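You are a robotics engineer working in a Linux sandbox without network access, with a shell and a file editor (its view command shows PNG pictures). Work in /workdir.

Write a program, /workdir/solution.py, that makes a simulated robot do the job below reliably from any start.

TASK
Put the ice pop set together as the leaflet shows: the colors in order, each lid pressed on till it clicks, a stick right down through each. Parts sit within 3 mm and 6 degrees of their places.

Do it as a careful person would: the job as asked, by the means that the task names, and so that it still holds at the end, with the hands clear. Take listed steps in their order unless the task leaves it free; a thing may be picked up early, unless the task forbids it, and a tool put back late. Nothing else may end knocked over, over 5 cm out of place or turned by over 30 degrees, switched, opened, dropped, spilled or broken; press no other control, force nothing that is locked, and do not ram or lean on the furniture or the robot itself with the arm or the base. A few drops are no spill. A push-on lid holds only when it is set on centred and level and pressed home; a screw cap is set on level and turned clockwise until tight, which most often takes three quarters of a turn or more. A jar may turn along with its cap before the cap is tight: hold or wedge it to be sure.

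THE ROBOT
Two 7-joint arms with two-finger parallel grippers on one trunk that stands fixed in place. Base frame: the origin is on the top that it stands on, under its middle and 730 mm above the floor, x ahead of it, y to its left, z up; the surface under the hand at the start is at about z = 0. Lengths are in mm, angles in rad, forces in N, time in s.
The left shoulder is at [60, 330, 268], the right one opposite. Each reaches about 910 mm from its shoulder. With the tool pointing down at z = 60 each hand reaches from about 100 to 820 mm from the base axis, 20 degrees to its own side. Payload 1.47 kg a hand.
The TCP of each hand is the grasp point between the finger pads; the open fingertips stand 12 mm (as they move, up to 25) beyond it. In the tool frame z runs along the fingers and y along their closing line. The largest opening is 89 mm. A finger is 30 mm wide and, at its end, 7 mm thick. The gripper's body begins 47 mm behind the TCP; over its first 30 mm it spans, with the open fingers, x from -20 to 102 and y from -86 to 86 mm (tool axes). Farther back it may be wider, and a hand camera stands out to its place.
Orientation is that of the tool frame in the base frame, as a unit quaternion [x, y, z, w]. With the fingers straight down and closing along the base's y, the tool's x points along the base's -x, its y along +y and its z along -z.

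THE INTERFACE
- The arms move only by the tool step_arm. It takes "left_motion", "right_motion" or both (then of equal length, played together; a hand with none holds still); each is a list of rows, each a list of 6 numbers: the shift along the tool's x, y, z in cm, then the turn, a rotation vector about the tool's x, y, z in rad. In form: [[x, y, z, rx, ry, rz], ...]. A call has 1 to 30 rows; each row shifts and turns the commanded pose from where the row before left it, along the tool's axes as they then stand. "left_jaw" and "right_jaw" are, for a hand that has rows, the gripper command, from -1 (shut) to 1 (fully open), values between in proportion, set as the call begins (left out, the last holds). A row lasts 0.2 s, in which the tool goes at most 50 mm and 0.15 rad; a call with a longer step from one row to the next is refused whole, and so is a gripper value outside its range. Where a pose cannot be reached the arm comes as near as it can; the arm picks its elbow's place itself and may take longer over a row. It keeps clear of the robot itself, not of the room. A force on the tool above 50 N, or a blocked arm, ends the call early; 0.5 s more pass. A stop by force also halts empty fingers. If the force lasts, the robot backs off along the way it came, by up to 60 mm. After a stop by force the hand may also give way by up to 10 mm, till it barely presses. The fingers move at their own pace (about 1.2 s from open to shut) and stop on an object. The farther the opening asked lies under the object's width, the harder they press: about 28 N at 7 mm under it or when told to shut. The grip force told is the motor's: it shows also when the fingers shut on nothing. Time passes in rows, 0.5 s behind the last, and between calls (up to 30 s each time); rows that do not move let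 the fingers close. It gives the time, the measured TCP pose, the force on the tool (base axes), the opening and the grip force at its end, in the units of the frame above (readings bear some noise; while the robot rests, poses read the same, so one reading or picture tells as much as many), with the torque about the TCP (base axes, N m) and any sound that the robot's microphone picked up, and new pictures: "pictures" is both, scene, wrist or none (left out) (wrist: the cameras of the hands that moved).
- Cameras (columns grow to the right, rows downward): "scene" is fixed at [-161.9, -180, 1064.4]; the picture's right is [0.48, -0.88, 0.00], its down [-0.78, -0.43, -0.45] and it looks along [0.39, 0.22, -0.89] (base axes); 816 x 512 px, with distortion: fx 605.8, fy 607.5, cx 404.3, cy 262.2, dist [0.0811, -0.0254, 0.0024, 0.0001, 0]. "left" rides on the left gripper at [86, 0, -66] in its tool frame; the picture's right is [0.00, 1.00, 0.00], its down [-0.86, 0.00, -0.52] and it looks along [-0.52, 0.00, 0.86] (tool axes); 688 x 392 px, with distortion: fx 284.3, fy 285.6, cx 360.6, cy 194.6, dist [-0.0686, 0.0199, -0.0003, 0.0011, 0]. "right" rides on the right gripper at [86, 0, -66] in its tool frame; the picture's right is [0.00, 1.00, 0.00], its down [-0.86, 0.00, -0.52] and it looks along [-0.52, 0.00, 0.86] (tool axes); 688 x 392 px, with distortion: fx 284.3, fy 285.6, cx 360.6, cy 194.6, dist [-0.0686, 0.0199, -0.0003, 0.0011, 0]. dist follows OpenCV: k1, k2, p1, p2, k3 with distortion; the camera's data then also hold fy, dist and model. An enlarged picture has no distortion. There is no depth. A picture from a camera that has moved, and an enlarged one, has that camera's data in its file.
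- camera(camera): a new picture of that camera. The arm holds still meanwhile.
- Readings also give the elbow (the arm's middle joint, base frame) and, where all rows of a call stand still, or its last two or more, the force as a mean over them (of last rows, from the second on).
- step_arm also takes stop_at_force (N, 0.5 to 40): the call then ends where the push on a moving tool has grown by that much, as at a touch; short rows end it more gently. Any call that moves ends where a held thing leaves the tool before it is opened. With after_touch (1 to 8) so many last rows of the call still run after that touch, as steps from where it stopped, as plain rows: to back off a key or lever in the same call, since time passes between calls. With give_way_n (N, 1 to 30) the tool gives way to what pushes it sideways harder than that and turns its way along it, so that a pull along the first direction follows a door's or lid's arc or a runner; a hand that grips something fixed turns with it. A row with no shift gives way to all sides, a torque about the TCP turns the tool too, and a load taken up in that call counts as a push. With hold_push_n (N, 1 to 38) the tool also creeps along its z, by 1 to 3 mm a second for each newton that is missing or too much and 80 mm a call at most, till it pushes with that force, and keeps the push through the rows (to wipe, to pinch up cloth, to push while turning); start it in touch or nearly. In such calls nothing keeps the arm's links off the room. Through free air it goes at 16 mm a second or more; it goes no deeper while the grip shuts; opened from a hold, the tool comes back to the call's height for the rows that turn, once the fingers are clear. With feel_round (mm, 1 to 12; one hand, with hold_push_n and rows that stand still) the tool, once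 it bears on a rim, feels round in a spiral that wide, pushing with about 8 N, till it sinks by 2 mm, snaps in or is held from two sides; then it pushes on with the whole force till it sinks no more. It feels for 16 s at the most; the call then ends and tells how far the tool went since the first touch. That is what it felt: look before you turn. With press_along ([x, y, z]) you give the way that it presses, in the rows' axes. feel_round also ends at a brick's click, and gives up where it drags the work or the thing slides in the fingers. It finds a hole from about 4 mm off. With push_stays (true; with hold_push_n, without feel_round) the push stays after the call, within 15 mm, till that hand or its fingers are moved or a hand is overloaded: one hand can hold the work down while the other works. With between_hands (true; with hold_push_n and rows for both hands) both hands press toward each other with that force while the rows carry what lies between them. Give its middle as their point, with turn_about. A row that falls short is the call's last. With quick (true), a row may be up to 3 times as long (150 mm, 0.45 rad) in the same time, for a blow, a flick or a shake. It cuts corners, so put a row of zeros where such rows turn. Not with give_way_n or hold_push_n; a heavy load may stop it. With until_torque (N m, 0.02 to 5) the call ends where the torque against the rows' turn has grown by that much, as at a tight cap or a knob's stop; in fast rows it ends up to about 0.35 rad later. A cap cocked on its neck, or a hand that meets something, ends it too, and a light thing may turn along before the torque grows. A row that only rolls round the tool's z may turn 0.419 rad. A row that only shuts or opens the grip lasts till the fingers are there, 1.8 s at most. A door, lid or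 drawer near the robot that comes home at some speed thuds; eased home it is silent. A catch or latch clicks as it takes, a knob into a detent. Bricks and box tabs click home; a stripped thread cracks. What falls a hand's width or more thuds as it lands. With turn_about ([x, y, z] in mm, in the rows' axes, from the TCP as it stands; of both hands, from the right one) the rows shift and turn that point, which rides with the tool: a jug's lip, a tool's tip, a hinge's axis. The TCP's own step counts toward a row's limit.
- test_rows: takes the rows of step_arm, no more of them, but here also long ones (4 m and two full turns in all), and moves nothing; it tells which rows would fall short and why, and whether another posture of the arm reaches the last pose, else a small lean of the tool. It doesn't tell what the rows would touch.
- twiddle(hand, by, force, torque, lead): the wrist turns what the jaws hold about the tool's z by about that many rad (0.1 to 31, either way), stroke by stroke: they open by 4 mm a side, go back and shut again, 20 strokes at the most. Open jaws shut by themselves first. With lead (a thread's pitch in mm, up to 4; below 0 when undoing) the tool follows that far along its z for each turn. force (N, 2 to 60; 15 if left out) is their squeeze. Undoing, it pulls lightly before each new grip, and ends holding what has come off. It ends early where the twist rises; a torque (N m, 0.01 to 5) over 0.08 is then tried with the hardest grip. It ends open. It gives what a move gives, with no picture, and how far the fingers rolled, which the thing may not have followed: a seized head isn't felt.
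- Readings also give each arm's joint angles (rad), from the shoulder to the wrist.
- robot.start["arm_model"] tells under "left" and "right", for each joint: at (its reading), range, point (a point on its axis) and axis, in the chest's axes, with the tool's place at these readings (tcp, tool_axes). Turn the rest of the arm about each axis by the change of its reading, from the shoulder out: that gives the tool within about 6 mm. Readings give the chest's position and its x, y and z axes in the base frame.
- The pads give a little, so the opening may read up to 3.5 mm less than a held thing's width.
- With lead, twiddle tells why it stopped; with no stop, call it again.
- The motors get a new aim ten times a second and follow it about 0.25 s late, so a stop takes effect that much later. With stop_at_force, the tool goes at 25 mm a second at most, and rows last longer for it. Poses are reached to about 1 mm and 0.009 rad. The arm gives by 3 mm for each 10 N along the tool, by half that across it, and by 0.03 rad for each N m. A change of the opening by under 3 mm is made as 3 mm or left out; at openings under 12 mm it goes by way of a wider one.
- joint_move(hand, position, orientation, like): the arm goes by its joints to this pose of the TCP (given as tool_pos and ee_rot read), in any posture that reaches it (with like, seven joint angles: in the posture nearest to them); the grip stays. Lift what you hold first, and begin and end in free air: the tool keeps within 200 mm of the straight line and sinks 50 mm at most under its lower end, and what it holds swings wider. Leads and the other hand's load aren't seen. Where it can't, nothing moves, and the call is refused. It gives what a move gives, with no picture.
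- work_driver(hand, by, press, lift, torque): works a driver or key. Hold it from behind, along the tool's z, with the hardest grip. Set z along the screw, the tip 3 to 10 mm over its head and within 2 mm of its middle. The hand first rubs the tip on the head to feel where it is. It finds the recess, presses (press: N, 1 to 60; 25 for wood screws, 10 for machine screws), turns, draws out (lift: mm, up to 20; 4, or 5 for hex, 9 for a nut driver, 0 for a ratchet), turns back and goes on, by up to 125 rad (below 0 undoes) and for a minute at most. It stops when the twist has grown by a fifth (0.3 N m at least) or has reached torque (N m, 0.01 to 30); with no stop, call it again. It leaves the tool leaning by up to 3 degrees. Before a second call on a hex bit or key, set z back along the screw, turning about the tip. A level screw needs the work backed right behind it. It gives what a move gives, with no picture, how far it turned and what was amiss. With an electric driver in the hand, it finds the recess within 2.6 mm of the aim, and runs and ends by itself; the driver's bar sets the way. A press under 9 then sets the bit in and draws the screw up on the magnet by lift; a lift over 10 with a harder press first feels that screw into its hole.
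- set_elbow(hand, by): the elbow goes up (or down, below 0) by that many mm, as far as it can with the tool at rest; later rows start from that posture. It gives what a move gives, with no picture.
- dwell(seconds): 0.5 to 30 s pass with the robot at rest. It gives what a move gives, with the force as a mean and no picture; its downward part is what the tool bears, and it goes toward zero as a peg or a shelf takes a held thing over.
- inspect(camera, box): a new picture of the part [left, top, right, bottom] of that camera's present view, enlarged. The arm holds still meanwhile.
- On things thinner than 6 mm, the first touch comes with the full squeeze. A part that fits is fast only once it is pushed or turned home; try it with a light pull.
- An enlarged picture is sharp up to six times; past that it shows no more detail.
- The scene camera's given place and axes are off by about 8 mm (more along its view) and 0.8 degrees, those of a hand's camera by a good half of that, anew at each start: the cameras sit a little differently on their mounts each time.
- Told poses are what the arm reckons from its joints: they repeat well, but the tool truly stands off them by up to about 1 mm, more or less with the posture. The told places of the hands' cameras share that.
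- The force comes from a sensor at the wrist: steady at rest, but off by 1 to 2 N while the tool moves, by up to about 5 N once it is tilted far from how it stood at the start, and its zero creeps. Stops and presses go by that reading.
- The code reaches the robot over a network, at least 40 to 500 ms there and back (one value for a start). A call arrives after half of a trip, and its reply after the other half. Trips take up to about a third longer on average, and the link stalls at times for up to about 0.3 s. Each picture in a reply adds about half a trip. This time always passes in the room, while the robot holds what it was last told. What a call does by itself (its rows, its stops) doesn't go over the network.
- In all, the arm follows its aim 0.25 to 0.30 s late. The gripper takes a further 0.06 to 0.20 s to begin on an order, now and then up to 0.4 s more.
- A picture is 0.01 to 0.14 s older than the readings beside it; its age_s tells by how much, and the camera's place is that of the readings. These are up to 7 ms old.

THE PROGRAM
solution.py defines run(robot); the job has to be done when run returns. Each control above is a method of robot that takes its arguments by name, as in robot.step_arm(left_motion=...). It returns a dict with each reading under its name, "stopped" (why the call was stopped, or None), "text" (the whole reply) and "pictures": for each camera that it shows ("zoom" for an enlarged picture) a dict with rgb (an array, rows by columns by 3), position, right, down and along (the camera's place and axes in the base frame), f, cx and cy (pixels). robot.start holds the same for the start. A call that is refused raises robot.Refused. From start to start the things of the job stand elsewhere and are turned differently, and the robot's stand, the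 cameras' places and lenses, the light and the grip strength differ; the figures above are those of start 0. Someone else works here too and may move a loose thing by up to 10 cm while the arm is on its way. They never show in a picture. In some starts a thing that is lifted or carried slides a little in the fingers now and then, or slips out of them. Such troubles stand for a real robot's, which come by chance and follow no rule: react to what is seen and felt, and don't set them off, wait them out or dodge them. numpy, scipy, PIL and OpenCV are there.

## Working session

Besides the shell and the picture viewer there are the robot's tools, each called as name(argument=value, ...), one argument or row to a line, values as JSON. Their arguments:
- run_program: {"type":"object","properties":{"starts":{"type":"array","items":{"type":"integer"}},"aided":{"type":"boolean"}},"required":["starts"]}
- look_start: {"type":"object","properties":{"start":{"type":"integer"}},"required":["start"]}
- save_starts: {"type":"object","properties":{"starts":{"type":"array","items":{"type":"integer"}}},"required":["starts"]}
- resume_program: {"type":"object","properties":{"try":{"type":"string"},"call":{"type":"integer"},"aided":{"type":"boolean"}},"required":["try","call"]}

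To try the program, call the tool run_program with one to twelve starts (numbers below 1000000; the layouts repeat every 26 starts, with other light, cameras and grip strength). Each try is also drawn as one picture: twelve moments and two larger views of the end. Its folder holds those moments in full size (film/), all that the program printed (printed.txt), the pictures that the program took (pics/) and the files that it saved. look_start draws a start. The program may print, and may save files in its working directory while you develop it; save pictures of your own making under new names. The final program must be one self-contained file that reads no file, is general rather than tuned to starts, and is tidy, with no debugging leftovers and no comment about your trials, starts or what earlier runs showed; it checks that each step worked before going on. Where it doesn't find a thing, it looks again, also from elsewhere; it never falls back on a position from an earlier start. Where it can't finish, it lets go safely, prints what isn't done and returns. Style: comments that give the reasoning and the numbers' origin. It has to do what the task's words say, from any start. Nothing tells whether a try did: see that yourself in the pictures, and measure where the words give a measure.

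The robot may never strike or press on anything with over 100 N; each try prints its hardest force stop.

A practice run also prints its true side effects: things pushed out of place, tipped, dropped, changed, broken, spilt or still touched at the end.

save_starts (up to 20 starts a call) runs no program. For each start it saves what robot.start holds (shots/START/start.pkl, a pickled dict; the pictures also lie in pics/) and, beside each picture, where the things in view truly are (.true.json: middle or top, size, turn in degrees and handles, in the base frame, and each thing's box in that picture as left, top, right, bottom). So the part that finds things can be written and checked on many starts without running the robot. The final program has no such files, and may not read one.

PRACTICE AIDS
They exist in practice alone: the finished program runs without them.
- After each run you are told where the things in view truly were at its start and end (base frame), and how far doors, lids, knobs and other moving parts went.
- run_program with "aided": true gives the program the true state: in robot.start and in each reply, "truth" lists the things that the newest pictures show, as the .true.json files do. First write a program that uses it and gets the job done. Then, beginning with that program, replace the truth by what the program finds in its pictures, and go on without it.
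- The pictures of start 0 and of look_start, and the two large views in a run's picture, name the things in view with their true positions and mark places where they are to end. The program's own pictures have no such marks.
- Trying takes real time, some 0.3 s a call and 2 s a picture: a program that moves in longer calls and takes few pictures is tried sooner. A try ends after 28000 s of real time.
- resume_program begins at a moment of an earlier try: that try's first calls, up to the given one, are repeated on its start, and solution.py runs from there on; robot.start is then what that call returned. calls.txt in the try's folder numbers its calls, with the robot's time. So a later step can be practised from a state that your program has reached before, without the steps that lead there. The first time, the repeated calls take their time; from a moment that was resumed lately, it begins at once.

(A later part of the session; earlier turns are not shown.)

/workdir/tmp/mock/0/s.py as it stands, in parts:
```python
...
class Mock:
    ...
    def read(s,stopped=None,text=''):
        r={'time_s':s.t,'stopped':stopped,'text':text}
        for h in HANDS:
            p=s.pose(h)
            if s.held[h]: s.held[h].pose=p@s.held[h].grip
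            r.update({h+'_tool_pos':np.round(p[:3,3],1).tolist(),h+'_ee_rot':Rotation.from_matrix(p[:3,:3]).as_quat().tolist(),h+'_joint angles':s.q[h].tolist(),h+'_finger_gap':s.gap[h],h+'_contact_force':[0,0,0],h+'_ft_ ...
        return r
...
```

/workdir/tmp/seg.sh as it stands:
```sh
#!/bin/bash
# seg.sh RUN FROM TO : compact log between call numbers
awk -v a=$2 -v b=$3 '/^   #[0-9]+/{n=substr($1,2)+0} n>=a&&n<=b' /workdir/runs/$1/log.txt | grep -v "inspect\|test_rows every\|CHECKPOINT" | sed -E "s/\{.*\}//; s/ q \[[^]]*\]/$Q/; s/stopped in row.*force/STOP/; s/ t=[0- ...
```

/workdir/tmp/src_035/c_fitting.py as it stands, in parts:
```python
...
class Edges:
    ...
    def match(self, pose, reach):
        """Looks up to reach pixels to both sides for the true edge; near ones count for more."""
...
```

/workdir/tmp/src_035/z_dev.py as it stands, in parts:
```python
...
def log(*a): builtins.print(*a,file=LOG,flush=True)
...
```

run_program(
  starts=[22,19,23,24,25,12],
)

```text
start 22: the program ran to its end; ended at 1050 s after 711 calls; force stops 0; side effects: none; picture: runs/036_start22/film.png
truly, at the start (base frame, mm): drip tray middle [191.0, 148.0, 9.0], turned 98.0 degrees; end stand middle [255.0, 446.0, 41.0], turned -171.0 degrees; end stand middle [173.0, 387.0, 41.0], turned -83.0 degrees; rack plate middle [403.0, 172.0, 5.0], turned -89.0 degrees; red pop mold middle [263.0, 531.0, 40.0], turned 92.0 degrees; wooden stick middle [444.0, -45.0, 73.0], turned -90.0 degrees; orange pop mold middle [388.0, 624.0, 40.0], turned 104.0 degrees; wooden stick middle [444.0, -81.0, 73.0], turned -90.0 degrees; yellow pop mold middle [70.0, 535.0, 40.0], turned 81.0 degrees; wooden stick middle [444.0, -117.0, 73.0], turned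 -90.0 degrees; green pop mold middle [439.0, 471.0, 40.0], turned -59.0 degrees; wooden stick middle [444.0, -153.0, 73.0], turned -90.0 degrees; purple pop mold middle [325.0, 311.0, 40.0], turned 144.0 degrees; wooden stick middle [443.0, -189.0, 73.0], turned -90.0 degrees; red mold lid middle [286.0, -89.0, 12.0], turned -123.0 degrees; yellow mold lid middle [272.0, -201.0, 12.0], turned -161.0 degrees
truly, at the end (base frame, mm): drip tray middle [192.0, 147.0, 9.0], turned 98.0 degrees; end stand middle [173.0, 283.0, 45.0], turned -82.0 degrees; end stand middle [210.0, 10.0, 45.0], turned -82.0 degrees; rack plate middle [191.0, 146.0, 77.0], turned 98.0 degrees; wooden stick middle [442.0, -44.0, 73.0], turned -90.0 degrees; orange pop mold middle [198.0, 97.0, 60.0], turned 5.0 degrees; wooden stick middle [442.0, -80.0, 73.0], turned -90.0 degrees; yellow pop mold middle [191.0, 147.0, 60.0], turned -76.0 degrees; wooden stick middle [442.0, -116.0, 73.0], turned -90.0 degrees; green pop mold middle [184.0, 195.0, 60.0], turned -80.0 degrees; wooden stick middle [198.0, 98.0, 92.0], turned -68.0 degrees; purple pop mold middle [178.0, 246.0, 60.0], turned 107.0 degrees; wooden stick middle [205.0, 47.0, 92.0], turned -111.0 degrees; red mold lid middle [205.0, 48.0, 103.0], turned -128.0 degrees; orange mold lid middle [198.0, 97.0, 103.0], turned -7.0 degrees; yellow mold lid middle [191.0, 147.0, 103.0], turned -168.0 degrees
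thing)
    ~~~~~~~~~~~~~~~^^^^^^^
  File "solution.py", line 1453, in find_again
    self.search(views, interest, [sought])
    ~~~~~~~~~~~^^^^^^^^^^^^^^^^^^^^^^^^^^^
  File "solution.py", line 1438, in search
    raise Trouble("not found: " + ", ".join(missing))
<run_path>.Trouble: not found: tray

start 19: the program ran to its end; ended at 425 s after 232 calls; force stops 0; side effects: none; picture: runs/036_start19/film.png
truly, at the start (base frame, mm): drip tray middle [313.0, -119.0, 9.0], turned -92.0 degrees; end stand middle [449.0, 87.0, 41.0], turned 45.0 degrees; end stand middle [502.0, -147.0, 41.0], turned -7.0 degrees; rack plate middle [434.0, -123.0, 5.0], turned -87.0 degrees; red pop mold middle [224.0, 125.0, 40.0], turned 109.0 degrees; wooden stick middle [509.0, -329.0, 73.0], turned -88.0 degrees; orange pop mold middle [432.0, 248.0, 40.0], turned 96.0 degrees; wooden stick middle [510.0, -365.0, 73.0], turned -88.0 degrees; yellow pop mold middle [301.0, 348.0, 40.0], turned -179.0 degrees; wooden stick middle [512.0, -401.0, 73.0], turned -88.0 degrees; green pop mold middle [148.0, -102.0, 40.0], turned -12.0 degrees; wooden stick middle [513.0, -437.0, 73.0], turned -88.0 degrees; purple pop mold middle [150.0, 211.0, 40.0], turned 168.0 degrees; wooden stick middle [514.0, -473.0, 73.0], turned -88.0 degrees; red mold lid middle [410.0, -404.0, 12.0], turned -67.0 degrees; orange mold lid middle [208.0, -561.0, 12.0], turned -130.0 degrees
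truly, at the end (base frame, mm): drip tray middle [313.0, -119.0, 9.0], turned -92.0 degrees; end stand middle [319.0, 19.0, 45.0], turned -93.0 degrees; end stand middle [117.0, -216.0, 8.0], turned -169.0 degrees; rack plate middle [434.0, -123.0, 5.0], turned -87.0 degrees; red pop mold middle [224.0, 125.0, 40.0], turned 109.0 degrees; wooden stick middle [509.0, -329.0, 73.0], turned -88.0 degrees; orange pop mold middle [432.0, 248.0, 40.0], turned 96.0 degrees; wooden stick middle [510.0, -365.0, 73.0], turned -88.0 degrees; yellow pop mold middle [301.0, 348.0, 40.0], turned -179.0 degrees; wooden stick middle [512.0, -401.0, 73.0], turned -88.0 degrees; green pop mold middle [171.0, 0.0, 40.0], turned -11.0 degrees; wooden stick middle [513.0, -437.0, 73.0], turned -88.0 degrees; purple pop mold middle [150.0, 211.0, 40.0], turned 168.0 degrees; wooden stick middle [514.0, -473.0, 73.0], turned -88.0 degrees; red mold lid middle [410.0, -404.0, 12.0], turned -67.0 degrees; orange mold lid middle [208.0, -561.0, 12.0], turned -130.0 degrees
n next_move
    return self.make_room([part for part, _ in to_do])
           ~~~~~~~~~~~~~~^^^^^^^^^^^^^^^^^^^^^^^^^^^^^
  File "solution.py", line 1806, in make_room
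    raise Blocked(f"no hand can take the {parts[0].name} to its place")
<run_path>.Blocked: no hand can take the stand to its place

start 23: the program ran to its end; ended at 1197 s after 730 calls; force stops 0; side effects: none; picture: runs/036_start23/film.png
truly, at the start (base frame, mm): drip tray middle [321.0, -33.0, 9.0], turned -91.0 degrees; end stand middle [187.0, 10.0, 41.0], turned -152.0 degrees; end stand middle [437.0, 209.0, 41.0], turned 164.0 degrees; rack plate middle [445.0, -40.0, 5.0], turned -92.0 degrees; red pop mold middle [451.0, 423.0, 40.0], turned 170.0 degrees; wooden stick middle [410.0, -265.0, 73.0], turned -76.0 degrees; orange pop mold middle [171.0, 90.0, 40.0], turned -13.0 degrees; wooden stick middle [418.0, -300.0, 73.0], turned -76.0 degrees; yellow pop mold middle [184.0, 162.0, 40.0], turned 38.0 degrees; wooden stick middle [427.0, -335.0, 73.0], turned -76.0 degrees; green pop mold middle [168.0, 377.0, 40.0], turned 75.0 degrees; wooden stick middle [436.0, -370.0, 73.0], turned -76.0 degrees; purple pop mold middle [320.0, 205.0, 40.0], turned 116.0 degrees; wooden stick middle [445.0, -405.0, 73.0], turned -76.0 degrees; red mold lid middle [326.0, -241.0, 12.0], turned -74.0 degrees; orange mold lid middle [216.0, -495.0, 12.0], turned -60.0 degrees
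truly, at the end (base frame, mm): drip tray middle [321.0, -33.0, 9.0], turned -91.0 degrees; end stand middle [318.0, -170.0, 45.0], turned -91.0 degrees; end stand middle [324.0, 106.0, 45.0], turned 89.0 degrees; rack plate middle [320.0, -33.0, 77.0], turned -91.0 degrees; red pop mold middle [322.0, 67.0, 60.0], turned 92.0 degrees; wooden stick middle [319.0, -134.0, 92.0], turned -47.0 degrees; orange pop mold middle [322.0, 17.0, 60.0], turned -7.0 degrees; wooden stick middle [318.0, -84.0, 92.0], turned -76.0 degrees; yellow pop mold middle [320.0, -33.0, 60.0], turned 50.0 degrees; wooden stick middle [321.0, -32.0, 91.0], turned -85.0 degrees; green pop mold middle [318.0, -83.0, 60.0], turned -46.0 degrees; wooden stick middle [322.0, 17.0, 92.0], turned -78.0 degrees; purple pop mold middle [319.0, -133.0, 60.0], turned 145.0 degrees; wooden stick middle [322.0, 67.0, 92.0], turned -75.0 degrees; red mold lid middle [322.0, 67.0, 103.0], turned -110.0 degrees; orange mold lid middle [322.0, 17.0, 103.0], turned 61.0 degrees

start 24: the program ran to its end; ended at 1110 s after 778 calls; force stops 0; side effects: none; picture: runs/036_start24/film.png
truly, at the start (base frame, mm): drip tray middle [313.0, 80.0, 9.0], turned -93.0 degrees; end stand middle [402.0, -69.0, 41.0], turned 172.0 degrees; end stand middle [388.0, 295.0, 41.0], turned 27.0 degrees; rack plate middle [473.0, -29.0, 5.0], turned -89.0 degrees; red pop mold middle [138.0, 148.0, 40.0], turned 173.0 degrees; wooden stick middle [389.0, -166.0, 73.0], turned -88.0 degrees; orange pop mold middle [192.0, 71.0, 40.0], turned 79.0 degrees; wooden stick middle [390.0, -202.0, 73.0], turned -88.0 degrees; yellow pop mold middle [229.0, 359.0, 40.0], turned -19.0 degrees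; wooden stick middle [391.0, -238.0, 73.0], turned -88.0 degrees; green pop mold middle [250.0, 550.0, 40.0], turned 113.0 degrees; wooden stick middle [392.0, -274.0, 73.0], turned -88.0 degrees; purple pop mold middle [464.0, 326.0, 40.0], turned -10.0 degrees; wooden stick middle [393.0, -310.0, 73.0], turned -88.0 degrees; red mold lid middle [285.0, -209.0, 12.0], turned -57.0 degrees; orange mold lid middle [280.0, -362.0, 12.0], turned 18.0 degrees
truly, at the end (base frame, mm): drip tray middle [313.0, 80.0, 9.0], turned -93.0 degrees; end stand middle [306.0, -57.0, 45.0], turned 87.0 degrees; end stand middle [320.0, 218.0, 45.0], turned -93.0 degrees; rack plate middle [313.0, 80.0, 77.0], turned -93.0 degrees; red pop mold middle [319.0, 179.0, 60.0], turned 167.0 degrees; wooden stick middle [308.0, -20.0, 92.0], turned -77.0 degrees; orange pop mold middle [315.0, 130.0, 60.0], turned 104.0 degrees; wooden stick middle [310.0, 30.0, 92.0], turned -47.0 degrees; yellow pop mold middle [313.0, 81.0, 60.0], turned -128.0 degrees; wooden stick middle [312.0, 80.0, 92.0], turned -122.0 degrees; green pop mold middle [311.0, 30.0, 60.0], turned 5.0 degrees; wooden stick middle [315.0, 130.0, 92.0], turned -116.0 degrees; purple pop mold middle [308.0, -20.0, 60.0], turned -44.0 degrees; wooden stick middle [318.0, 179.0, 92.0], turned -123.0 degrees; red mold lid middle [319.0, 179.0, 103.0], turned -48.0 degrees; orange mold lid middle [315.0, 130.0, 103.0], turned 19.0 degrees

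start 25: the program ran to its end; ended at 1424 s after 830 calls; force stops 0; side effects: none; picture: runs/036_start25/film.png
truly, at the start (base frame, mm): drip tray middle [327.0, 73.0, 9.0], turned 82.0 degrees; end stand middle [199.0, -18.0, 41.0], turned 79.0 degrees; end stand middle [351.0, 289.0, 41.0], turned 69.0 degrees; rack plate middle [451.0, -67.0, 5.0], turned -87.0 degrees; red pop mold middle [243.0, 467.0, 40.0], turned -163.0 degrees; wooden stick middle [403.0, -256.0, 73.0], turned -91.0 degrees; orange pop mold middle [229.0, -151.0, 40.0], turned 78.0 degrees; wooden stick middle [402.0, -292.0, 73.0], turned -91.0 degrees; yellow pop mold middle [200.0, 178.0, 40.0], turned -27.0 degrees; wooden stick middle [402.0, -328.0, 73.0], turned -91.0 degrees; green pop mold middle [448.0, 175.0, 40.0], turned 82.0 degrees; wooden stick middle [402.0, -364.0, 73.0], turned -91.0 degrees; purple pop mold middle [447.0, 383.0, 40.0], turned 31.0 degrees; wooden stick middle [401.0, -400.0, 73.0], turned -91.0 degrees; red mold lid middle [325.0, -260.0, 12.0], turned -66.0 degrees; yellow mold lid middle [290.0, -352.0, 12.0], turned -58.0 degrees
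truly, at the end (base frame, mm): drip tray middle [328.0, 73.0, 9.0], turned 82.0 degrees; end stand middle [310.0, -64.0, 45.0], turned 82.0 degrees; end stand middle [346.0, 210.0, 45.0], turned 82.0 degrees; rack plate middle [328.0, 73.0, 77.0], turned -97.0 degrees; red pop mold middle [315.0, -26.0, 60.0], turned 111.0 degrees; wooden stick middle [339.0, 171.0, 92.0], turned -38.0 degrees; orange pop mold middle [322.0, 24.0, 60.0], turned 48.0 degrees; wooden stick middle [333.0, 122.0, 92.0], turned -111.0 degrees; yellow pop mold middle [329.0, 73.0, 60.0], turned -24.0 degrees; wooden stick middle [330.0, 73.0, 92.0], turned -115.0 degrees; green pop mold middle [333.0, 122.0, 60.0], turned 89.0 degrees; wooden stick middle [321.0, 23.0, 92.0], turned -112.0 degrees; purple pop mold middle [339.0, 172.0, 60.0], turned -11.0 degrees; wooden stick middle [315.0, -27.0, 92.0], turned -106.0 degrees; red mold lid middle [315.0, -26.0, 103.0], turned -134.0 degrees; orange mold lid middle [322.0, 24.0, 103.0], turned 69.0 degrees

start 12: the program ran to its end; ended at 1602 s after 971 calls; force stops 0; side effects: none; picture: runs/036_start12/film.png
truly, at the start (base frame, mm): drip tray middle [358.0, -146.0, 9.0], turned -49.0 degrees; end stand middle [158.0, 12.0, 41.0], turned 33.0 degrees; end stand middle [522.0, -48.0, 41.0], turned -154.0 degrees; rack plate middle [473.0, -100.0, 5.0], turned -42.0 degrees; red pop mold middle [139.0, -216.0, 40.0], turned -38.0 degrees; wooden stick middle [666.0, -200.0, 73.0], turned -31.0 degrees; orange pop mold middle [280.0, -306.0, 40.0], turned 68.0 degrees; wooden stick middle [697.0, -219.0, 73.0], turned -31.0 degrees; yellow pop mold middle [210.0, 145.0, 40.0], turned -104.0 degrees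; wooden stick middle [728.0, -237.0, 73.0], turned -31.0 degrees; green pop mold middle [108.0, 127.0, 40.0], turned -9.0 degrees; wooden stick middle [759.0, -255.0, 73.0], turned -31.0 degrees; purple pop mold middle [22.0, -129.0, 40.0], turned 40.0 degrees; wooden stick middle [790.0, -274.0, 73.0], turned -31.0 degrees; red mold lid middle [521.0, -334.0, 12.0], turned -56.0 degrees; orange mold lid middle [483.0, -589.0, 12.0], turned 127.0 degrees
truly, at the end (base frame, mm): drip tray middle [359.0, -145.0, 9.0], turned -49.0 degrees; end stand middle [269.0, -41.0, 45.0], turned -49.0 degrees; end stand middle [449.0, -250.0, 45.0], turned 131.0 degrees; rack plate middle [359.0, -146.0, 77.0], turned -49.0 degrees; red pop mold middle [292.0, -71.0, 60.0], turned -66.0 degrees; wooden stick middle [423.0, -221.0, 92.0], turned -19.0 degrees; orange pop mold middle [325.0, -109.0, 60.0], turned 89.0 degrees; wooden stick middle [391.0, -182.0, 92.0], turned -19.0 degrees; yellow pop mold middle [358.0, -146.0, 60.0], turned 133.0 degrees; wooden stick middle [357.0, -146.0, 92.0], turned -19.0 degrees; green pop mold middle [391.0, -183.0, 60.0], turned -66.0 degrees; wooden stick middle [324.0, -109.0, 92.0], turned -19.0 degrees; purple pop mold middle [423.0, -221.0, 60.0], turned 145.0 degrees; wooden stick middle [292.0, -72.0, 92.0], turned -16.0 degrees; red mold lid middle [292.0, -71.0, 103.0], turned 59.0 degrees; orange mold lid middle [325.0, -109.0, 103.0], turned -165.0 degrees
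```

```bash
cd /workdir; python tmp/sm.py 036 | grep -v NUDGE
```

```text
036_start12:  cal:plate 4 0.95 cal:plate 4 0.97 survey#65 a> [#91 right hand did not get to [265. -44.  91.]] a< [#158 stand misfit] [#172 stand misfit] [#187 stand misfit] a< a> rP< rM>-30 oM< yM> gM> pM<15 rL> [#496 red lid misfit] oL> [#553 orange lid misfit] yL> gL> pL> [#671 purple lid DROP] pL> i>15 i>15 i> i> i>
  SEEN right [0.2, 2.43] [0.62, 2.14] [-0.13, 2.12] [1.78, 2.5] [-0.07, 0.27] [4.0, 3.97, 4.0, 3.8, 4.0]
  SEEN right [-0.46, -1.3] [-0.19, -1.06] [-0.26, -0.67] [-0.29, 0.04] [-0.48, -0.69] [3.92, 3.93, 4.0, 3.71, 4.0]
   t 1567.9 cpu 122
036_start19:  cal:plate 4 0.96 cal:plate 4 0.96 survey#64 a> a< [#123 stand misfit] [#144 stand misfit] [#164 stand misfit] gM<~
  END #232 <run_path>.Blocked: no hand can take the stand to its place
   t 424.4 cpu 61
036_start22:  cal:plate 4 0.93 cal:plate 4 0.98 survey#62 a<-23 a<-30 rP> rM< oM< yM<-23 gM<-23 pM<-30 rL< oL<-30~! oL> [#389 orange lid misfit] yL< [#454 yellow lid misfit] gL< pL<-15 i> i< [#625 stick missing]
  END #711 <run_path>.Missing: the stick is not where it was
  END #711 <run_path>.Trouble: not found: tray
  low: id yellow mold 0.47/0.44; id stand 0.49/0.61; id stand 0.49/0.38; id yellow mold 0.49/0.47; id stand 0.48/0.52; #625 stick 0.40
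   t 838.9 cpu 75
036_start23:  cal:plate 4 0.96 cal:plate 4 0.98 survey#64 a> a< rP> rM< oM> yM> gM<-30 pM> rL< oL> yL< gL< pL> i> i> i> i> i>
  SEEN right [-0.07, 0.64] [-0.12, 1.63] [1.0, 1.55] [0.34, -0.42] [0.68, 1.32] [4.0, 3.96, 3.91, 3.84, 4.0]
  SEEN right [-0.02, -0.63] [0.14, 0.47] [1.3, -1.23] [0.44, -1.49] [0.77, 0.31] [4.0, 3.79, 3.63, 3.89, 4.0]
  SEEN right [0.16, -0.57] [0.2, 0.55] [0.13, -0.43] [0.53, -1.44] [0.82, 0.37] [4.0, 3.72, 3.82, 3.95, 4.0]
  low: id stand 0.48/0.32
   t 1164.5 cpu 74
036_start24:  cal:plate 4 1.00 cal:plate 4 1.00 survey#63 a< a> rP< rM>15 oM> yM<-30 gM< pM< rL< oL<15~ oL< yL<-30~ yL> gL< pL<-23~ pL< i> i> i> i< i<
  SEEN left [0.07, -2.05] [-0.17, -0.23] [-0.21, -0.62] [0.39, -0.29] [0.78, -1.91] [3.95, 3.76, 4.0, 4.0, 3.93]
  SEEN left [0.2, 1.01] [-0.13, 0.19] [-0.19, -0.25] [0.42, -0.0] [0.74, 0.15] [4.0, 3.61, 4.0, 3.98, 3.8]
  low: #147 rack plate 0.54; #284 purple mold 0.54; #284 purple mold 0.54
   t 1083.9 cpu 83
036_start25:  cal:plate 4 1.00 cal:plate 4 1.00 survey#65 a> a< rP> rM<-15 oM< yM> gM> pM< [#284 purple mold missing] pM< rL< oL>-30~ oL< yL> gL<-23~ gL< pL> i> i> i> i> i>
  SEEN right [-1.65, -2.17] [-0.66, -1.69] [-2.36, 0.03] [-0.99, -0.41] [-1.19, -1.96] [2.86, 2.86, 2.86, 2.86, 2.86]
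  SEEN right [-0.42, -0.08] [-0.44, -0.76] [0.06, -1.64] [-0.83, 0.76] [-0.9, 1.43] [3.55, 3.59, 3.5, 3.4, 3.51]
   t 1388.4 cpu 91
```

```bash
cd /workdir && W=150 tmp/seg.sh 036_start19 92 235 | grep -v "joint" | grep -v "step_.*gap [12][0-9.]*$" | cut -c1-140 | head -70
```

```text
measure stand share 0.80 pose [318.7 18.7 4.1 -93 0 0] change [-0.1 0.4 0.1 -0.3 0 0] <5>
placed stand off seat [-0.8 0.6 0 -0.3 0 0] in tray [-138.8 0.6 4 -0.3 0 0]
PLAN stand left tilt 0 width 12 cost 0.50  [502.7 -149.4 66.9 -97.9 0 180] [304.9 -257.7 70.9 -2.7 0 -180]
vantage [0 0 0] 0.85 33.15
measure stand share 0.86 pose [502.1 -147.4 0 172.8 0 0] change [0.9 -1.9 0 0.7 0 0] <6>
measure stand share 0.86 pose [502.4 -147.4 0.1 172.7 0 0] change [-0.3 0 0.1 -0.1 0 0] <7>
vantage [-50 0 0] 0.78 15.25
measure tray share 1.00 pose [313.3 -121.5 0 -92.6 0 0] change [1.6 2.1 0 0.1 0 0] <8>
vantage [0 0 0] 0.95 15.25
measure stand share 0.78 pose [307.5 -257.8 99.4 -92.9 0.1 1.5] change [1.6 0.7 0.4 0.3 1.4 0.2] <9>
measure stand share 0.86 pose [304.9 -258 94.5 -92.7 0 0] change [0.4 0.9 5.3 0.1 -0.1 0.1] <10>
measure stand share 0.83 pose [306 -258 97.8 -92.8 -0.3 -1.7] change [3.2 0.5 2 0.2 -1.9 -0.3] <11>
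#122 step_ l [305 -258.7 89.9] F [-0.2 0.2 0.5] gap 12  STOP on the tool changed by as much as w
touch stand off [-0.56 08 18.85]
TROUBLE in place the stand does not go into its place
vantage [-50 0 0] 0.78 14.39
measure tray share 1.00 pose [313.2 -121.5 0 -92.6 0 0] change [0 0 0 0 0 0] <12>
vantage [0 0 0] 0.95 14.39
measure stand share 0.77 pose [308.3 -258 99.7 -92.8 0.3 1.4] change [0 0.1 0 0 -0.1 0.2] <13>
measure stand share 0.86 pose [305.1 -258.2 94 -92.7 0.3 0.4] change [-2.4 0.4 5.6 -0.1 -1.1 0.1] <14>
measure stand share 0.63 pose [304.7 -258.1 97.1 -92.8 0.3 -9.6] change [6.6 0.4 3.2 0 -11.1 0.1] <15>
#134 step_ l [305.8 -258.3 89.8] F [-0.4 0.1 0.6] gap 12  STOP on the tool changed by as much as w
#135 step_ l [305.7 -258.2 89.7] F [-0.1 -0.2 0.6] gap 12  STOP on the tool changed by as much as w
touch stand off [0.19 0.23 18.67]
#139 step_ l [302.9 -258.9 89.8] F [-0.2 0.2 0.5] gap 12  STOP on the tool changed by as much as w
#140 step_ l [302.8 -259.4 89.8] F [-0.6 0.1 0.8] gap 12  STOP on the tool changed by as much as w
touch stand off [-2.71 -0.97 18.77]
#143 step_ l [308.5 -258.2 77.8] F [-0.1 1.1 0.5] gap 12  STOP on the tool changed by as much as w
#144 step_ l [308.3 -258.5 77.8] F [-0.3 0.6 0.5] gap 12  STOP on the tool changed by as much as w
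touch stand off [2.79 07 6.77]
TROUBLE in place the stand does not go into its place
vantage [-50 0 0] 0.78 14.45
measure tray share 1.00 pose [313.3 -121.6 0 -92.7 0 0] change [0.1 -0.1 0 -0.1 0 0] <16>
vantage [0 0 0] 0.94 14.45
measure stand share 0.76 pose [308.5 -258.4 100.3 -93 0.4 1.7] change [0 0 -0.1 0 0.3 0.3] <17>
measure stand share 0.88 pose [305.3 -258.5 94.7 -92.9 0.2 0.3] change [-1.8 0.2 5.5 -0.1 -1.1 0.1] <18>
measure stand share 0.69 pose [301 -257.8 89.7 -92.9 0.3 -23.1] change [15.3 -0.3 14.7 -0.3 -24.5 0.3] <19>
#156 step_ l [306.7 -258.4 89.8] F [-0.5 0.4 0.8] gap 12  STOP on the tool changed by as much as w
#157 step_ l [306.7 -258.5 89.8] F [-0.4 0.6 0.7] gap 12  STOP on the tool changed by as much as w
touch stand off [1.25 0 18.85]
#160 step_ l [302.9 -258.2 89.9] F [-0.1 0.2 0.3] gap 12  STOP on the tool changed by as much as w
touch stand off [-2.55 0.3 18.95]
#163 step_ l [308.2 -258.1 77.9] F [0 0.5 0.2] gap 12  STOP on the tool changed by as much as w
#164 step_ l [308.3 -258.1 77.9] F [-0.2 0.3 0.4] gap 12  STOP on the tool changed by as much as w
touch stand off [2.85 0.4 6.95]
TROUBLE the stand does not go into its place
#167 step_ l [241.5 -159.5 230] F [0 0.1 -0.2] gap 0
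#168 step_ l [241.5 -159.4 230] F [-0.1 0.1 -0.3] gap 0
#178 camera right
#181 camera right
#189 camera left
free fit 0.55 0.69 [154.9 -207.1 23.2 2.2 74 170.4]
identify stand 0.75 0.69 [154.9 -207.1 23.2 2.2 74 170.4]
free fit 0.96 0.96 [157.3 -209.5 12 8 84.7 177.3]
identify stand 0.86 0.96 [157.4 -209.5 11.2 10.7 85.6 180]
PLAN green mold left tilt 0 width 37 cost 0.03 relay [147.1 -104 91.7 -75 0 -180] [170 0 91.7 -75 0 180]
#205 step_ l [21.9 546.6 540] F [-0.2 0 0] gap 53.2
vantage [0 0 0] 0.85 33.07
measure green mold share 0.92 pose [146.9 -103 0.2 0 0 0] change [-0.2 1 0.2 0 0 0] <20>
#216 step_ l [146.8 -102.5 110.3] F [0.2 0.1 0.1] gap 53.2
measure green mold share 0.93 pose [146.9 -102.9 0.1 0 0 0] change [0 0.1 0.1 0 0 0] <21>
#218 step_ l [146.8 -102.9 91.5] F [-0.1 0 0.2] gap 53.2
#219 step_ l [146.7 -102.7 91.2] F [-0.1 0.2 0.3] gap 36.7
#220 step_ l [147.3 -103 191.4] F [0.2 0 -0.2] gap 36.7
vantage [0 0 0] 0.96 15.47
measure green mold share 0.96 pose [169 -0.1 100.4 0.4 0 -0.1] change [-0.7 0.7 -0.1 0 0.2 0.2] <22>
#226 step_ l [170.4 0.5 96.4] F [0 0.1 -0.2] gap 36.7
#227 step_ l [171.5 -0.7 97.4] F [0 0.1 -0.2] gap 36.7
#228 step_ l [171 -0.5 91.3] F [-0.3 0.4 1.3] gap 36.7  STOP on the tool changed by as much as w
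```

```bash
cd /workdir && W=150 tmp/seg.sh 036_start12 64 240 | grep -v "joint\|step_" | cut -c1-140; cat tmp/fs.py
```

```text
calibrate left rack plate 4 0.97 [471.9 -100.1 0.2 138.6 0 -0.1] [3 4.7 -7.8 -0.3 -0.4 0]
identify leaflet 0.64 0.58 [502.8 44.3 0.1 43.9 30 0]
identify tray 0.83 0.77 [356.1 -146.7 0 -48.6 0 0]
identify stick block 0.75 0.65 [728.8 -237.6 0 149.7 0 0]
identify rack plate 0.73 0.84 [471.7 -99.8 0 138.5 0 0]
identify red mold 0.80 0.71 [138.4 -216.9 0 0 0 0]
identify orange mold 0.78 0.59 [279.5 -307 0 0 0 0]
identify yellow mold 0.83 0.56 [207.3 144.6 0 0 0 0]
identify green mold 0.80 0.55 [104.7 125.9 0 0 0 0]
identify purple mold 0.74 0.68 [21 -130.3 0 0 0 0]
identify red lid 0.83 0.67 [521.1 -334.1 0 0 0 0]
identify orange lid 0.79 0.47 [483.4 -590.7 0 0 0 0]
identify yellow lid 0.84 0.59 [628.8 -415.6 0 0 0 0]
identify green lid 0.85 0.56 [400.4 -380.3 0 0 0 0]
identify purple lid 0.82 0.47 [716.9 -456.2 0 0 0 0]
identify stand 0.79 0.67 [521.6 -47.8 0 24.9 0 0]
identify stand 0.75 0.60 [156.2 10.6 0 34.1 0 0]
PLAN stand right tilt 0 width 12 cost 0.27  [156.2 10.6 66.9 124.1 0 -180] [264.9 -43.1 70.9 41.4 0 -180]
vantage [0 0 0] 0.85 33.15
measure stand share 0.87 pose [158.8 10.5 0.1 32.4 0 0] change [2.1 -1.6 0.1 -1.8 0 0] <1>
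measure stand share 0.85 pose [158.9 10.4 0.1 32.6 0 0] change [0 -0.1 0.1 0.2 0 0] <2>
vantage [-50 0 0] 0.78 15.08
measure tray share 1.00 pose [356.2 -147.1 0.3 -49.1 0 0] change [0.3 1 0.3 -0.5 0 0] <3>
vantage [0 0 0] 0.93 15.08
measure stand share 0.75 pose [268 -38.5 99.6 -48.2 0.7 3.4] change [2.4 -0.8 0.5 -0.2 3.1 0.4] <4>
measure stand share 0.75 pose [264.8 -41.3 92.9 -48.6 0.7 -2.2] change [3.4 -0.9 7.2 0.2 -2.4 0.3] <5>
measure stand share 0.79 pose [264.1 -41.9 90.6 -48.7 0.7 -1.4] change [1.8 -0.9 9.4 0.2 -1.7 0.3] <6>
TROUBLE the right hand did not get to [265. -44.  91.]
#103 camera right
#110 camera left
#116 camera right
free fit 0.78 0.83 [227.3 -210.7 2.9 89.2 0.2 0.3]
identify stand 0.84 0.78 [227.5 -211 0 89.1 0 0]
free fit 0.55 0.71 [227.7 -211.2 2.2 89.1 0 -0.2]
identify stand 0.78 0.71 [227.7 -211.2 2.2 89.1 0 -0.2]
PLAN stand left tilt 0 width 12 cost 0.69  [227.5 -211.1 69.1 -0.9 -0.2 180] [265.9 -42.7 70.9 -139.1 0 -180]
vantage [0 0 0] 0.85 27.71
measure stand share 0.82 pose [227.5 -211.5 2.1 89.9 0 -0.2] change [-0.3 0.2 -0.1 0.8 0 0] <7>
measure stand share 0.84 pose [228.1 -211.4 2.1 90 0 -0.2] change [0.1 -0.7 -0.1 0.1 0 0] <8>
vantage [-50 0 0] 0.78 15.18
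measure tray share 1.00 pose [358.4 -145.8 0.1 -48.5 0 0] change [0.6 1 0.1 0.6 0 0] <9>
vantage [110 -70 0] 0.71 15.18
measure stand share 0.80 pose [135.9 -62.4 99.9 -48.5 0.1 -0.9] change [1.7 0.4 0.5 -0.3 0.9 -0.1] <10>
measure stand share 0.87 pose [137.8 -61 95.4 -48.6 -0.1 0.1] change [0.3 0.5 5 -0.2 -0.1 0.2] <11>
measure stand share 0.85 pose [138.7 -60.3 92.8 -48.4 0 -0.9] change [-1.7 0.4 7.6 -0.4 1 0.1] <12>
touch stand off [1.03 0.53 18.72]
TROUBLE in place the stand does not go into its place
vantage [-50 0 0] 0.78 14.38
measure tray share 1.00 pose [358.4 -146 0.1 -48.5 0 0] change [0.2 -0.1 0.1 0 0 0] <13>
vantage [110 -70 0] 0.71 14.38
measure stand share 0.85 pose [134.8 -62 98.7 -48.7 0.1 0.2] change [0.6 0.1 0.3 -0.1 -1.2 0.1] <14>
touch stand off [-0.6 -0.47 4.93]
TROUBLE in place the stand does not go into its place
vantage [-50 0 0] 0.78 14.38
measure tray share 1.00 pose [358.8 -145.8 0.1 -48.5 0 0] change [0 0.5 0.1 0 0 0] <15>
vantage [110 -70 0] 0.71 14.38
measure stand share 0.88 pose [135.3 -62.3 99.6 -48.5 0 0.3] change [0 -0.2 0.1 -0.3 -0.4 0] <16>
touch stand off [0.33 07 5.05]
TROUBLE the stand does not go into its place
#203 camera right
#207 camera right
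#210 camera right
free fit 0.56 0.65 [230.3 -208 4.7 -0.2 -0.9 0.4]
identify stand 0.80 0.56 [228.8 -207.8 0 0 0 0]
free fit 0.46 0.66 [229.7 -208.3 2.7 -0.8 0 0.1]
identify stand 0.83 0.66 [229.7 -208.3 2.7 -0.8 0 0.1]
PLAN stand left tilt 0 width 12 cost 0.54  [229.7 -208.5 69.6 -90.8 0.1 -180] [267.4 -42.3 70.9 41.5 0 180]
vantage [0 0 0] 0.85 31.10
measure stand share 0.81 pose [229 -209.3 2.6 -0.1 0 0.1] change [-0.6 -1 -0.1 0.7 0 0] <17>
measure stand share 0.84 pose [229 -209.2 2.5 -0.1 0 0.1] change [0 0.1 -0.2 -0.1 0 0] <18>
vantage [-50 0 0] 0.78 15.31
measure tray share 1.00 pose [358.4 -145.2 -0.1 -48.8 0 0] change [-0.7 0.8 -0.1 -0.3 0 0] <19>
vantage [0 0 0] 0.93 15.31

import sys,cv2,numpy as np
run=sys.argv[1]; ims=[cv2.imread(f'/workdir/runs/{run}/fits/{int(n):03d}.jpg') for n in sys.argv[2:]]
cols=2 if len(ims)<=6 else 3
W=1376//cols; ims=[cv2.resize(i,(W,int(W*392/688)),interpolation=cv2.INTER_AREA) for i in ims]
while len(ims)%cols: ims.append(ims[0]*0)
cv2.imwrite('/workdir/tmp/a.png',np.vstack([np.hstack(ims[i:i+cols]) for i in range(0,len(ims),cols)]))
```

```bash
cd /workdir && W=150 tmp/seg.sh 036_start22 585 640 | grep -v "joint" | cut -c1-140; grep -h "TROUBLE.*not where" runs/0[23]*/log.txt | sed -E 's/(red|orange|yellow|green|purple) //' | sort | uniq -c; cat tmp/b_held.sh; ls tmp/b_*
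```

```text
#586 step_ r [203.4 46.6 256] F [0.4 0.2 0.1] gap 6
#587 step_ r [204.5 47.4 158.4] F [0.4 0.2 0.8] gap 6  STOP on the tool changed by as much as
#588 step_ r [204.3 47.1 158.3] F [0.4 0 0.7] gap 6  STOP on the tool changed by as much as
touch stick off [0.46 0.99 0.06]
#589 step_ r [204.6 46.4 158.1] F [0.4 0.2 0.4] gap 16
#590 step_ r [204 45.9 219.1] F [0.4 0.4 0.2] gap 16
measure stick share 0.97 pose [205.4 48.4 24 68.2 -0.2 -0.3] change [1.6 -0.2 0 0 -0.2 -0.3] <83>
placed stick off seat [1.7 3 0 75.5 -0.2 -0.3] in tray [-98.5 -0.4 24 -29.6 -0.2 -0.3]
PLAN stick left tilt 0 width 6 cost 0.20  [444.2 -154.6 139.7 -89.7 0 -180] [199.1 93.6 158.7 -67.3 0 180]
#592 step_ l [219.8 607.4 560.5] F [0.5 0.1 -0.1] gap 22
vantage [0 -70 0] 0.40 40.00
measure stick share 0.99 pose [443.4 -152.1 5 90.3 0.2 -0.1] change [3 1 0 0 0.2 -0.1] <84>
#602 step_ l [444.1 -151.7 171.1] F [0.5 0 0.1] gap 22
#603 step_ l [442.7 -151 170.6] F [0.8 0.2 -0.2] gap 22
#604 step_ l [443.4 -151.9 139.8] F [0.6 0.1 0.1] gap 22
#605 step_ l [443.9 -151.7 139.7] F [0.4 0.2 -0.2] gap 6
#606 step_ l [443 -151.9 239.9] F [0.7 0.2 -0.3] gap 6
vantage [0 0 0] 0.85 34.97
measure orange lid share 0.88 pose [199.1 96.4 91.1 -67.3 0 0] change [-2.6 1 0.1 0 0 0] <85>
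vantage [35 -70 0] 0.72 40.00
measure stick share 1.00 pose [148.2 36.2 150.2 112.4 -0.6 -0.1] change [0 0.1 0 0 -0.7 -0.2] <86>
#619 step_ l [198.6 97.1 255.1] F [0.6 0 -0.2] gap 6
#620 step_ l [199.2 96.2 256.3] F [0.6 0.1 -0.3] gap 6
#621 step_ l [199.2 96.9 158.5] F [0.6 0.3 0.2] gap 6  STOP on the tool changed by as much as
#622 step_ l [199.2 96.5 158.5] F [1 0.1 0.3] gap 6  STOP on the tool changed by as much as w
touch stick off [0.07 08 -0.2]
#623 step_ l [199.1 96.7 158.4] F [0.6 0.3 -0.2] gap 16
#624 step_ l [198.5 97.1 218.9] F [0.6 0.1 -0.4] gap 16
measure stick share 0.40 pose [186 105 24.1 112.4 -0.3 1.8] change [12.2 5.1 0 0 -0.3 1.8] <87>
placed stick off seat [-12.9 -8.8 0 179.7 -0.3 1.8] in tray [-39.9 11.1 24 14.6 -0.3 1.8]
TROUBLE the stick is not where it was
#626 step_ l [198.5 97.1 219] F [0.5 0 -0.5] gap 16
#627 step_ l [198.4 97.1 219] F [0.6 0.1 -0.4] gap 16
#629 step_ l [127.9 78.6 375.1] F [1 0.1 -0.3] gap 10
#631 camera left
#639 step_ r [259.5 16.6 375.2] F [0.1 -0.2 0.6] gap 10

      1 TROUBLE in nudge the lid is not where it was
      2 TROUBLE in place the mold is not where it was
     10 TROUBLE the lid is not where it was
      6 TROUBLE the mold is not where it was
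      7 TROUBLE the rack plate is not where it was
      2 TROUBLE the stick is not where it was
#!/bin/bash
cd /workdir; export OMP_NUM_THREADS=1 OPENBLAS_NUM_THREADS=1
python tmp/b_held.py tmp/h1.pkl 027_start3 027_start4 029_start7 030_start6 033_start10 033_start11 & python tmp/b_held.py tmp/h2.pkl 026_start1 030_start8 030_start13 033_start14 033_start15 033_start16 033_start17; wait
python - <<'P'
import pickle,numpy as np
R=pickle.load(open('tmp/h1.pkl','rb'))+pickle.load(open('tmp/h2.pkl','rb'))
for nm in ('stand','plate','mold','lid','stick'):
    e=np.array([r[3] for r in R if r[2]==nm]); print('%-6s%3d'%(nm,len(e)),' | '.join('%.1f %.1f >1.5:%2d x%d'%(np.nanmedian(c),np.nanmax(c),(c>1.5).sum(),np.isnan(c).sum()) for c in e.T))
print([(r[0][2:],r[1],r[2],round(r[3][0],1)) for r in R if not r[3][0]<1.5])
P
tmp/b_all.py
tmp/b_held.py
tmp/b_held.sh
tmp/b_rest.py
tmp/b_white.py
tmp/b_white2.py
tmp/b_white3.py
```

```bash
cd /workdir && python tmp/fs.py 036_start22 87 83 && cp tmp/a.png tmp/a1.png && python tmp/fs.py 036_start19 9 10 && python -c "
import cv2,numpy as np
cv2.imwrite('tmp/a.png',np.vstack([cv2.imread('tmp/a1.png'),cv2.imread('tmp/a.png')]))"; cat tmp/b_held.py; cat tmp/dev.py
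```

```text
# in-hand measurement benchmark: how far the part's foot ends from the reference, with made-up slides
exec(open('tmp/dev.py').read())
import re
if os.environ.get('PATCH'): exec(open(os.environ['PATCH']).read())
def cases(run):
    L=open(f'runs/{run}/log.txt').read().split('\n'); k=0
    for i,l in enumerate(L):
        if l.startswith('PLAN'): k=0; bad=False
        if l.startswith(('touch','TROUBLE')): bad=True
        if l.startswith('measure') and not L[i-1].strip().startswith('fit pic'):
            n=int(L[i+1].split()[-1]); c=pickle.load(open(f'runs/{run}/cases/{n:03d}.pkl','rb'))
            if c['held']:
                k+=1
                if k==int(os.environ.get("K",2)) and not bad: yield n
def old_logic(view,part,others,about):
    turn = 0.7 * bool(part.shape.period); swing = {PLATE: 0.6, STICK: 1.5}.get(part.shape, 1.0)
    best,needed=None,.4
    for spread in [(0.8, 0.5, 0.5, 0.4, swing, turn), (3, 0.5, 3, 0.4, 5 * swing, turn),(6, 0.5, 6, 0.4, 12 * swing, turn)]:
        if needed<1:
            pose,share=fit([view],part,others,spread,about)
            if share>needed: best,needed=pose,share+float(os.environ.get('GAIN',.18))
    return best,needed
logic=globals().get('logic',old_logic)
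SL=[(0,0,0,0,0,0),(3,0,0,0,0,0),(0,0,3,0,0,0),(0,0,0,0,4,0),(0,0,-2,0,-3,0)]
R=[]
for run in sys.argv[2:]:
    for n in cases(run):
        v,t,o,c=load_case(run,n); ab=c['about']; others=Solids(o); r=[]
        for s in SL:
            p,sh=logic(v,t.at(ab@screw(np.array(s,float))@inverse(ab)@t.pose),others,ab)
            if not r and os.environ.get('SELF') and p is not None: t.pose=p
            foot=np.array([0,0,0.]) if t.pose[2,2]>0 else np.array([0,0,t.shape.high[2]])
            r.append(np.nan if p is None else np.linalg.norm((carry(p,foot)-carry(t.pose,foot))[:2]))
        R.append((run,n,t.name.split()[-1],r))
pickle.dump(R,open(sys.argv[1],'wb'))
import json,glob,pickle,time,sys,os
exec(''.join(open(f).read() for f in sorted(glob.glob('/workdir/src/[a-y]_*.py'))))
np.set_printoptions(precision=2,suppress=True,linewidth=170)
def keep(*a): pass
def loadpic(f):
    d=json.load(open(f[:-4]+'.json')); d['rgb']=cv2.imread(f)[:,:,::-1].copy(); return d
def overlay(view,things,others=None,rgb=None,scale=1):
    im=np.clip(view.rgb*view.gray,0,255).astype(np.uint8)[:,:,::-1].copy() if rgb is None else rgb[:,:,::-1].copy()
    im=cv2.resize(im,None,fx=scale,fy=scale,interpolation=cv2.INTER_CUBIC)
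    for t in things:
        e=Edges(view,t,others or Solids([]))
        if not len(e.points): continue
        e.match(t.pose,3); m=e.misses(t.pose); p=view.project(carry(t.pose,e.points))
        for q,w,mm in zip(p,e.weight,m):
            cv2.circle(im,tuple(np.rint(((q+.5)*scale-.5)*16).astype(int)),12,(0,255,0) if w>.5 and abs(mm)<1 else ((0,255,255) if w>.5 else (255,0,255)),-1,cv2.LINE_AA,4)
    return im[::-1,::-1]
def sheet(ims,cols,out='/workdir/tmp/a.png'):
    H=max(i.shape[0] for i in ims); W=max(i.shape[1] for i in ims)
    ims=[np.pad(i,((0,H-i.shape[0]),(0,W-i.shape[1]),(0,0))) for i in ims]
    while len(ims)%cols: ims.append(ims[0]*0)
    cv2.imwrite(out,np.vstack([np.hstack(ims[i:i+cols]) for i in range(0,len(ims),cols)]))
def p6(p): return np.r_[p[:3,3],Rotation.from_matrix(p[:3,:3]).as_euler('ZYX',degrees=True)]
def s6(p): return np.r_[p[:3,3],Rotation.from_matrix(p[:3,:3]).as_rotvec(degrees=True)]
def note(*a): pass
def mkthing(n,p):
    sh={'leaflet':(BOARD,'white'),'tray':(TRAY,'teal'),'stick block':(BLOCK,'brown'),'rack plate':(PLATE,'white'),'stand':(STAND,'white'),'stick':(STICK,'wood')}.get(n) or ({'mold':MOLD,'lid':LID}[n.split()[1]],n.split()[0])
    return Thing(n,*sh,pose=p)
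_J={}
def load_case(run,n):
    c=pickle.load(open(f'/workdir/runs/{run}/cases/{n:03d}.pkl','rb'))
    if run not in _J: _J[run]={f:json.load(open(f)) for f in glob.glob(f'/workdir/runs/{run}/pics/*zoom.json')}
    f=min(_J[run],key=lambda f:np.linalg.norm(np.array(_J[run][f]['position'])-c['told'][:3,3])+1e-4*abs(_J[run][f]['f']-c.get('f',0)))
    v=View(loadpic(f[:-5]+'.png'),c['mount'],c['gap'],c['gray'])
    return v,mkthing(*c['thing']),[mkthing(*o) for o in c['others']],c
```

View /workdir/tmp/a.png

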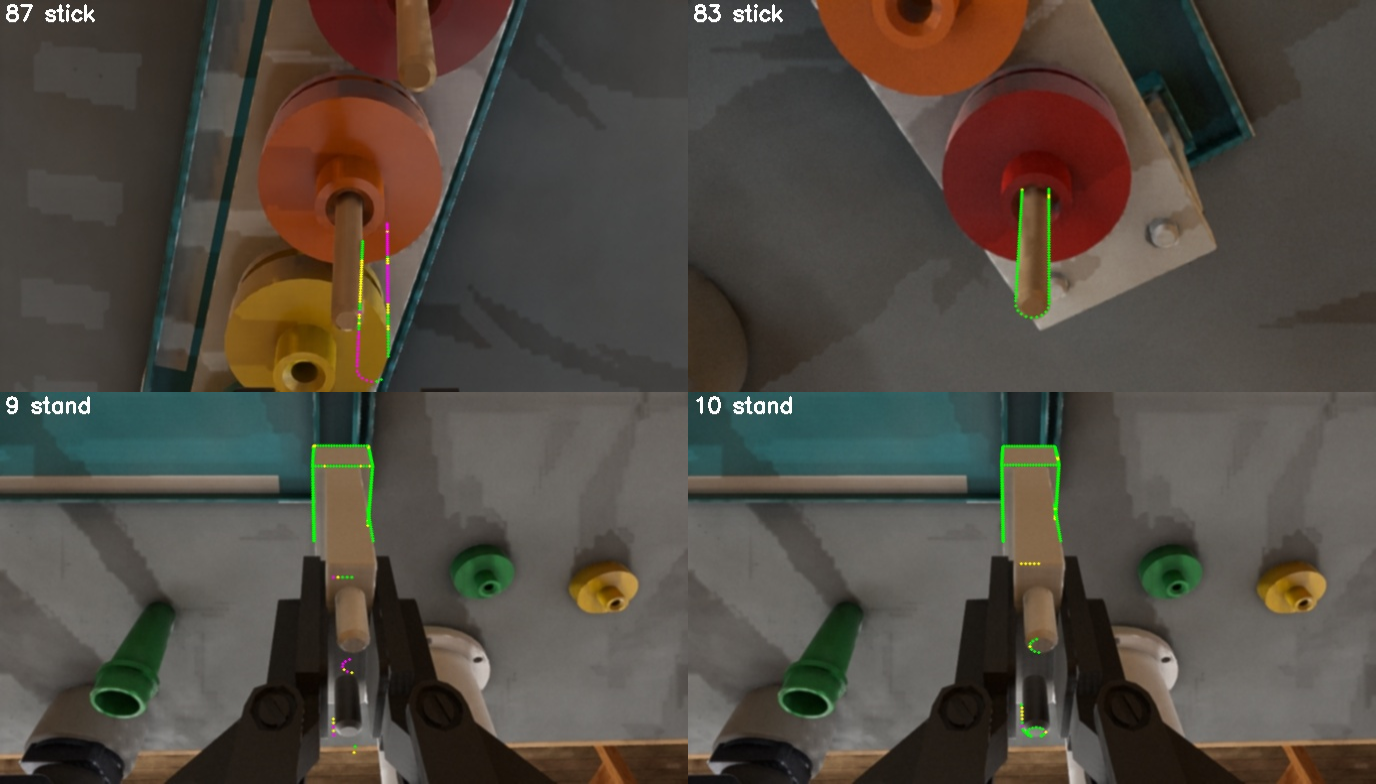

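```bash
cd /workdir && cat > tmp/slides2.py <<'EOT'
import sys,glob,re,numpy as np
for d in sorted(glob.glob('/workdir/runs/03[3-6]*')+glob.glob('/workdir/runs/02[6-9]*')+glob.glob('/workdir/runs/030*')):
    try: L=open(d+'/log.txt').read().split('\n')
    except: continue
    out=[]; rec=[]; flag=False; name=''
    for l in L+['PLAN x x']:
        if l.startswith('PLAN'):
            if flag: out.append(name+': '+' '.join(rec))
            rec=[]; flag=False; name=re.match(r'PLAN (.*?) (left|right|x)',l).group(1); z0=None
        elif l.startswith('measure '+name):
            m=re.match(r'measure (.*) share (\S+) pose (\[.*\]) change (\[.*\])',l); c=eval(m.group(4)); p=eval(m.group(3))
            if p[2]>93 and abs(c[2])>2.5 and float(m.group(2))>.8: flag=True; rec.append('m%s(%.1f %.1f p%.0f)'%(m.group(2),c[0],c[2],c[4]))
        elif l.startswith('touch'):
            z=eval(l.split('off ')[1])[2]; rec.append('T%.1f'%z)
            kind=name.split()[-1]; depth=dict(stand=14,plate=14,mold=62,lid=7,stick=88)[kind]
            if min(abs(z-.7),abs(z-depth))>2: flag=True
        elif 'slipped' in l: rec.append('DROP'); flag=True
    if out: print(d[-11:],' | '.join(out)[:600])
EOT
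python tmp/slides2.py
```

```text
/026_start4 rack plate: T-6.5
/027_start3 stick: T91.0 T-0.1
/027_start4 stick: DROP DROP
/028_start4 stick: DROP | stick: DROP
030_start13 red mold: DROP | yellow lid: DROP
/030_start6 rack plate: T6.7 T0.6
033_start10 stick: T91.0 T90.9 T90.3 T90.0 T77.8 T77.3 T77.2 T77.1 T77.1 T76.3 T53.8 T52.0 T51.7 T50.7 T49.0 T47.7 T-5.1 T-5.8 T-8.6 T-8.8 T-8.0 T-9.2 T-8.2 T-7.8 T-8.1 T-8.8 T-7.8 T-7.8 T-8.2 T-7.5 T-8.4 T-8.8 T-8.3 T-8.4 T-8.1 T-7.8 T-8.4 T-8.8
033_start17 stand: T10.1 T10.3 T10.5 | rack plate: DROP
034_start17 rack plate: T4.4 T1.5 | purple mold: DROP
035_start17 stand: m0.85(-0.3 5.4 p-0) m0.89(-0.8 5.7 p-0) T5.9 DROP
035_start19 yellow lid: T4.7
036_start12 stand: m0.87(0.3 5.0 p-0) T18.7 T4.9 T5.0 | stand: T3.0 | purple lid: DROP
036_start19 stand: m0.86(0.4 5.3 p-0) T18.9 m0.86(-2.4 5.6 p-1) T18.7 T18.8 T6.8 m0.88(-1.8 5.5 p-1) T18.9 T18.9 T7.0
```

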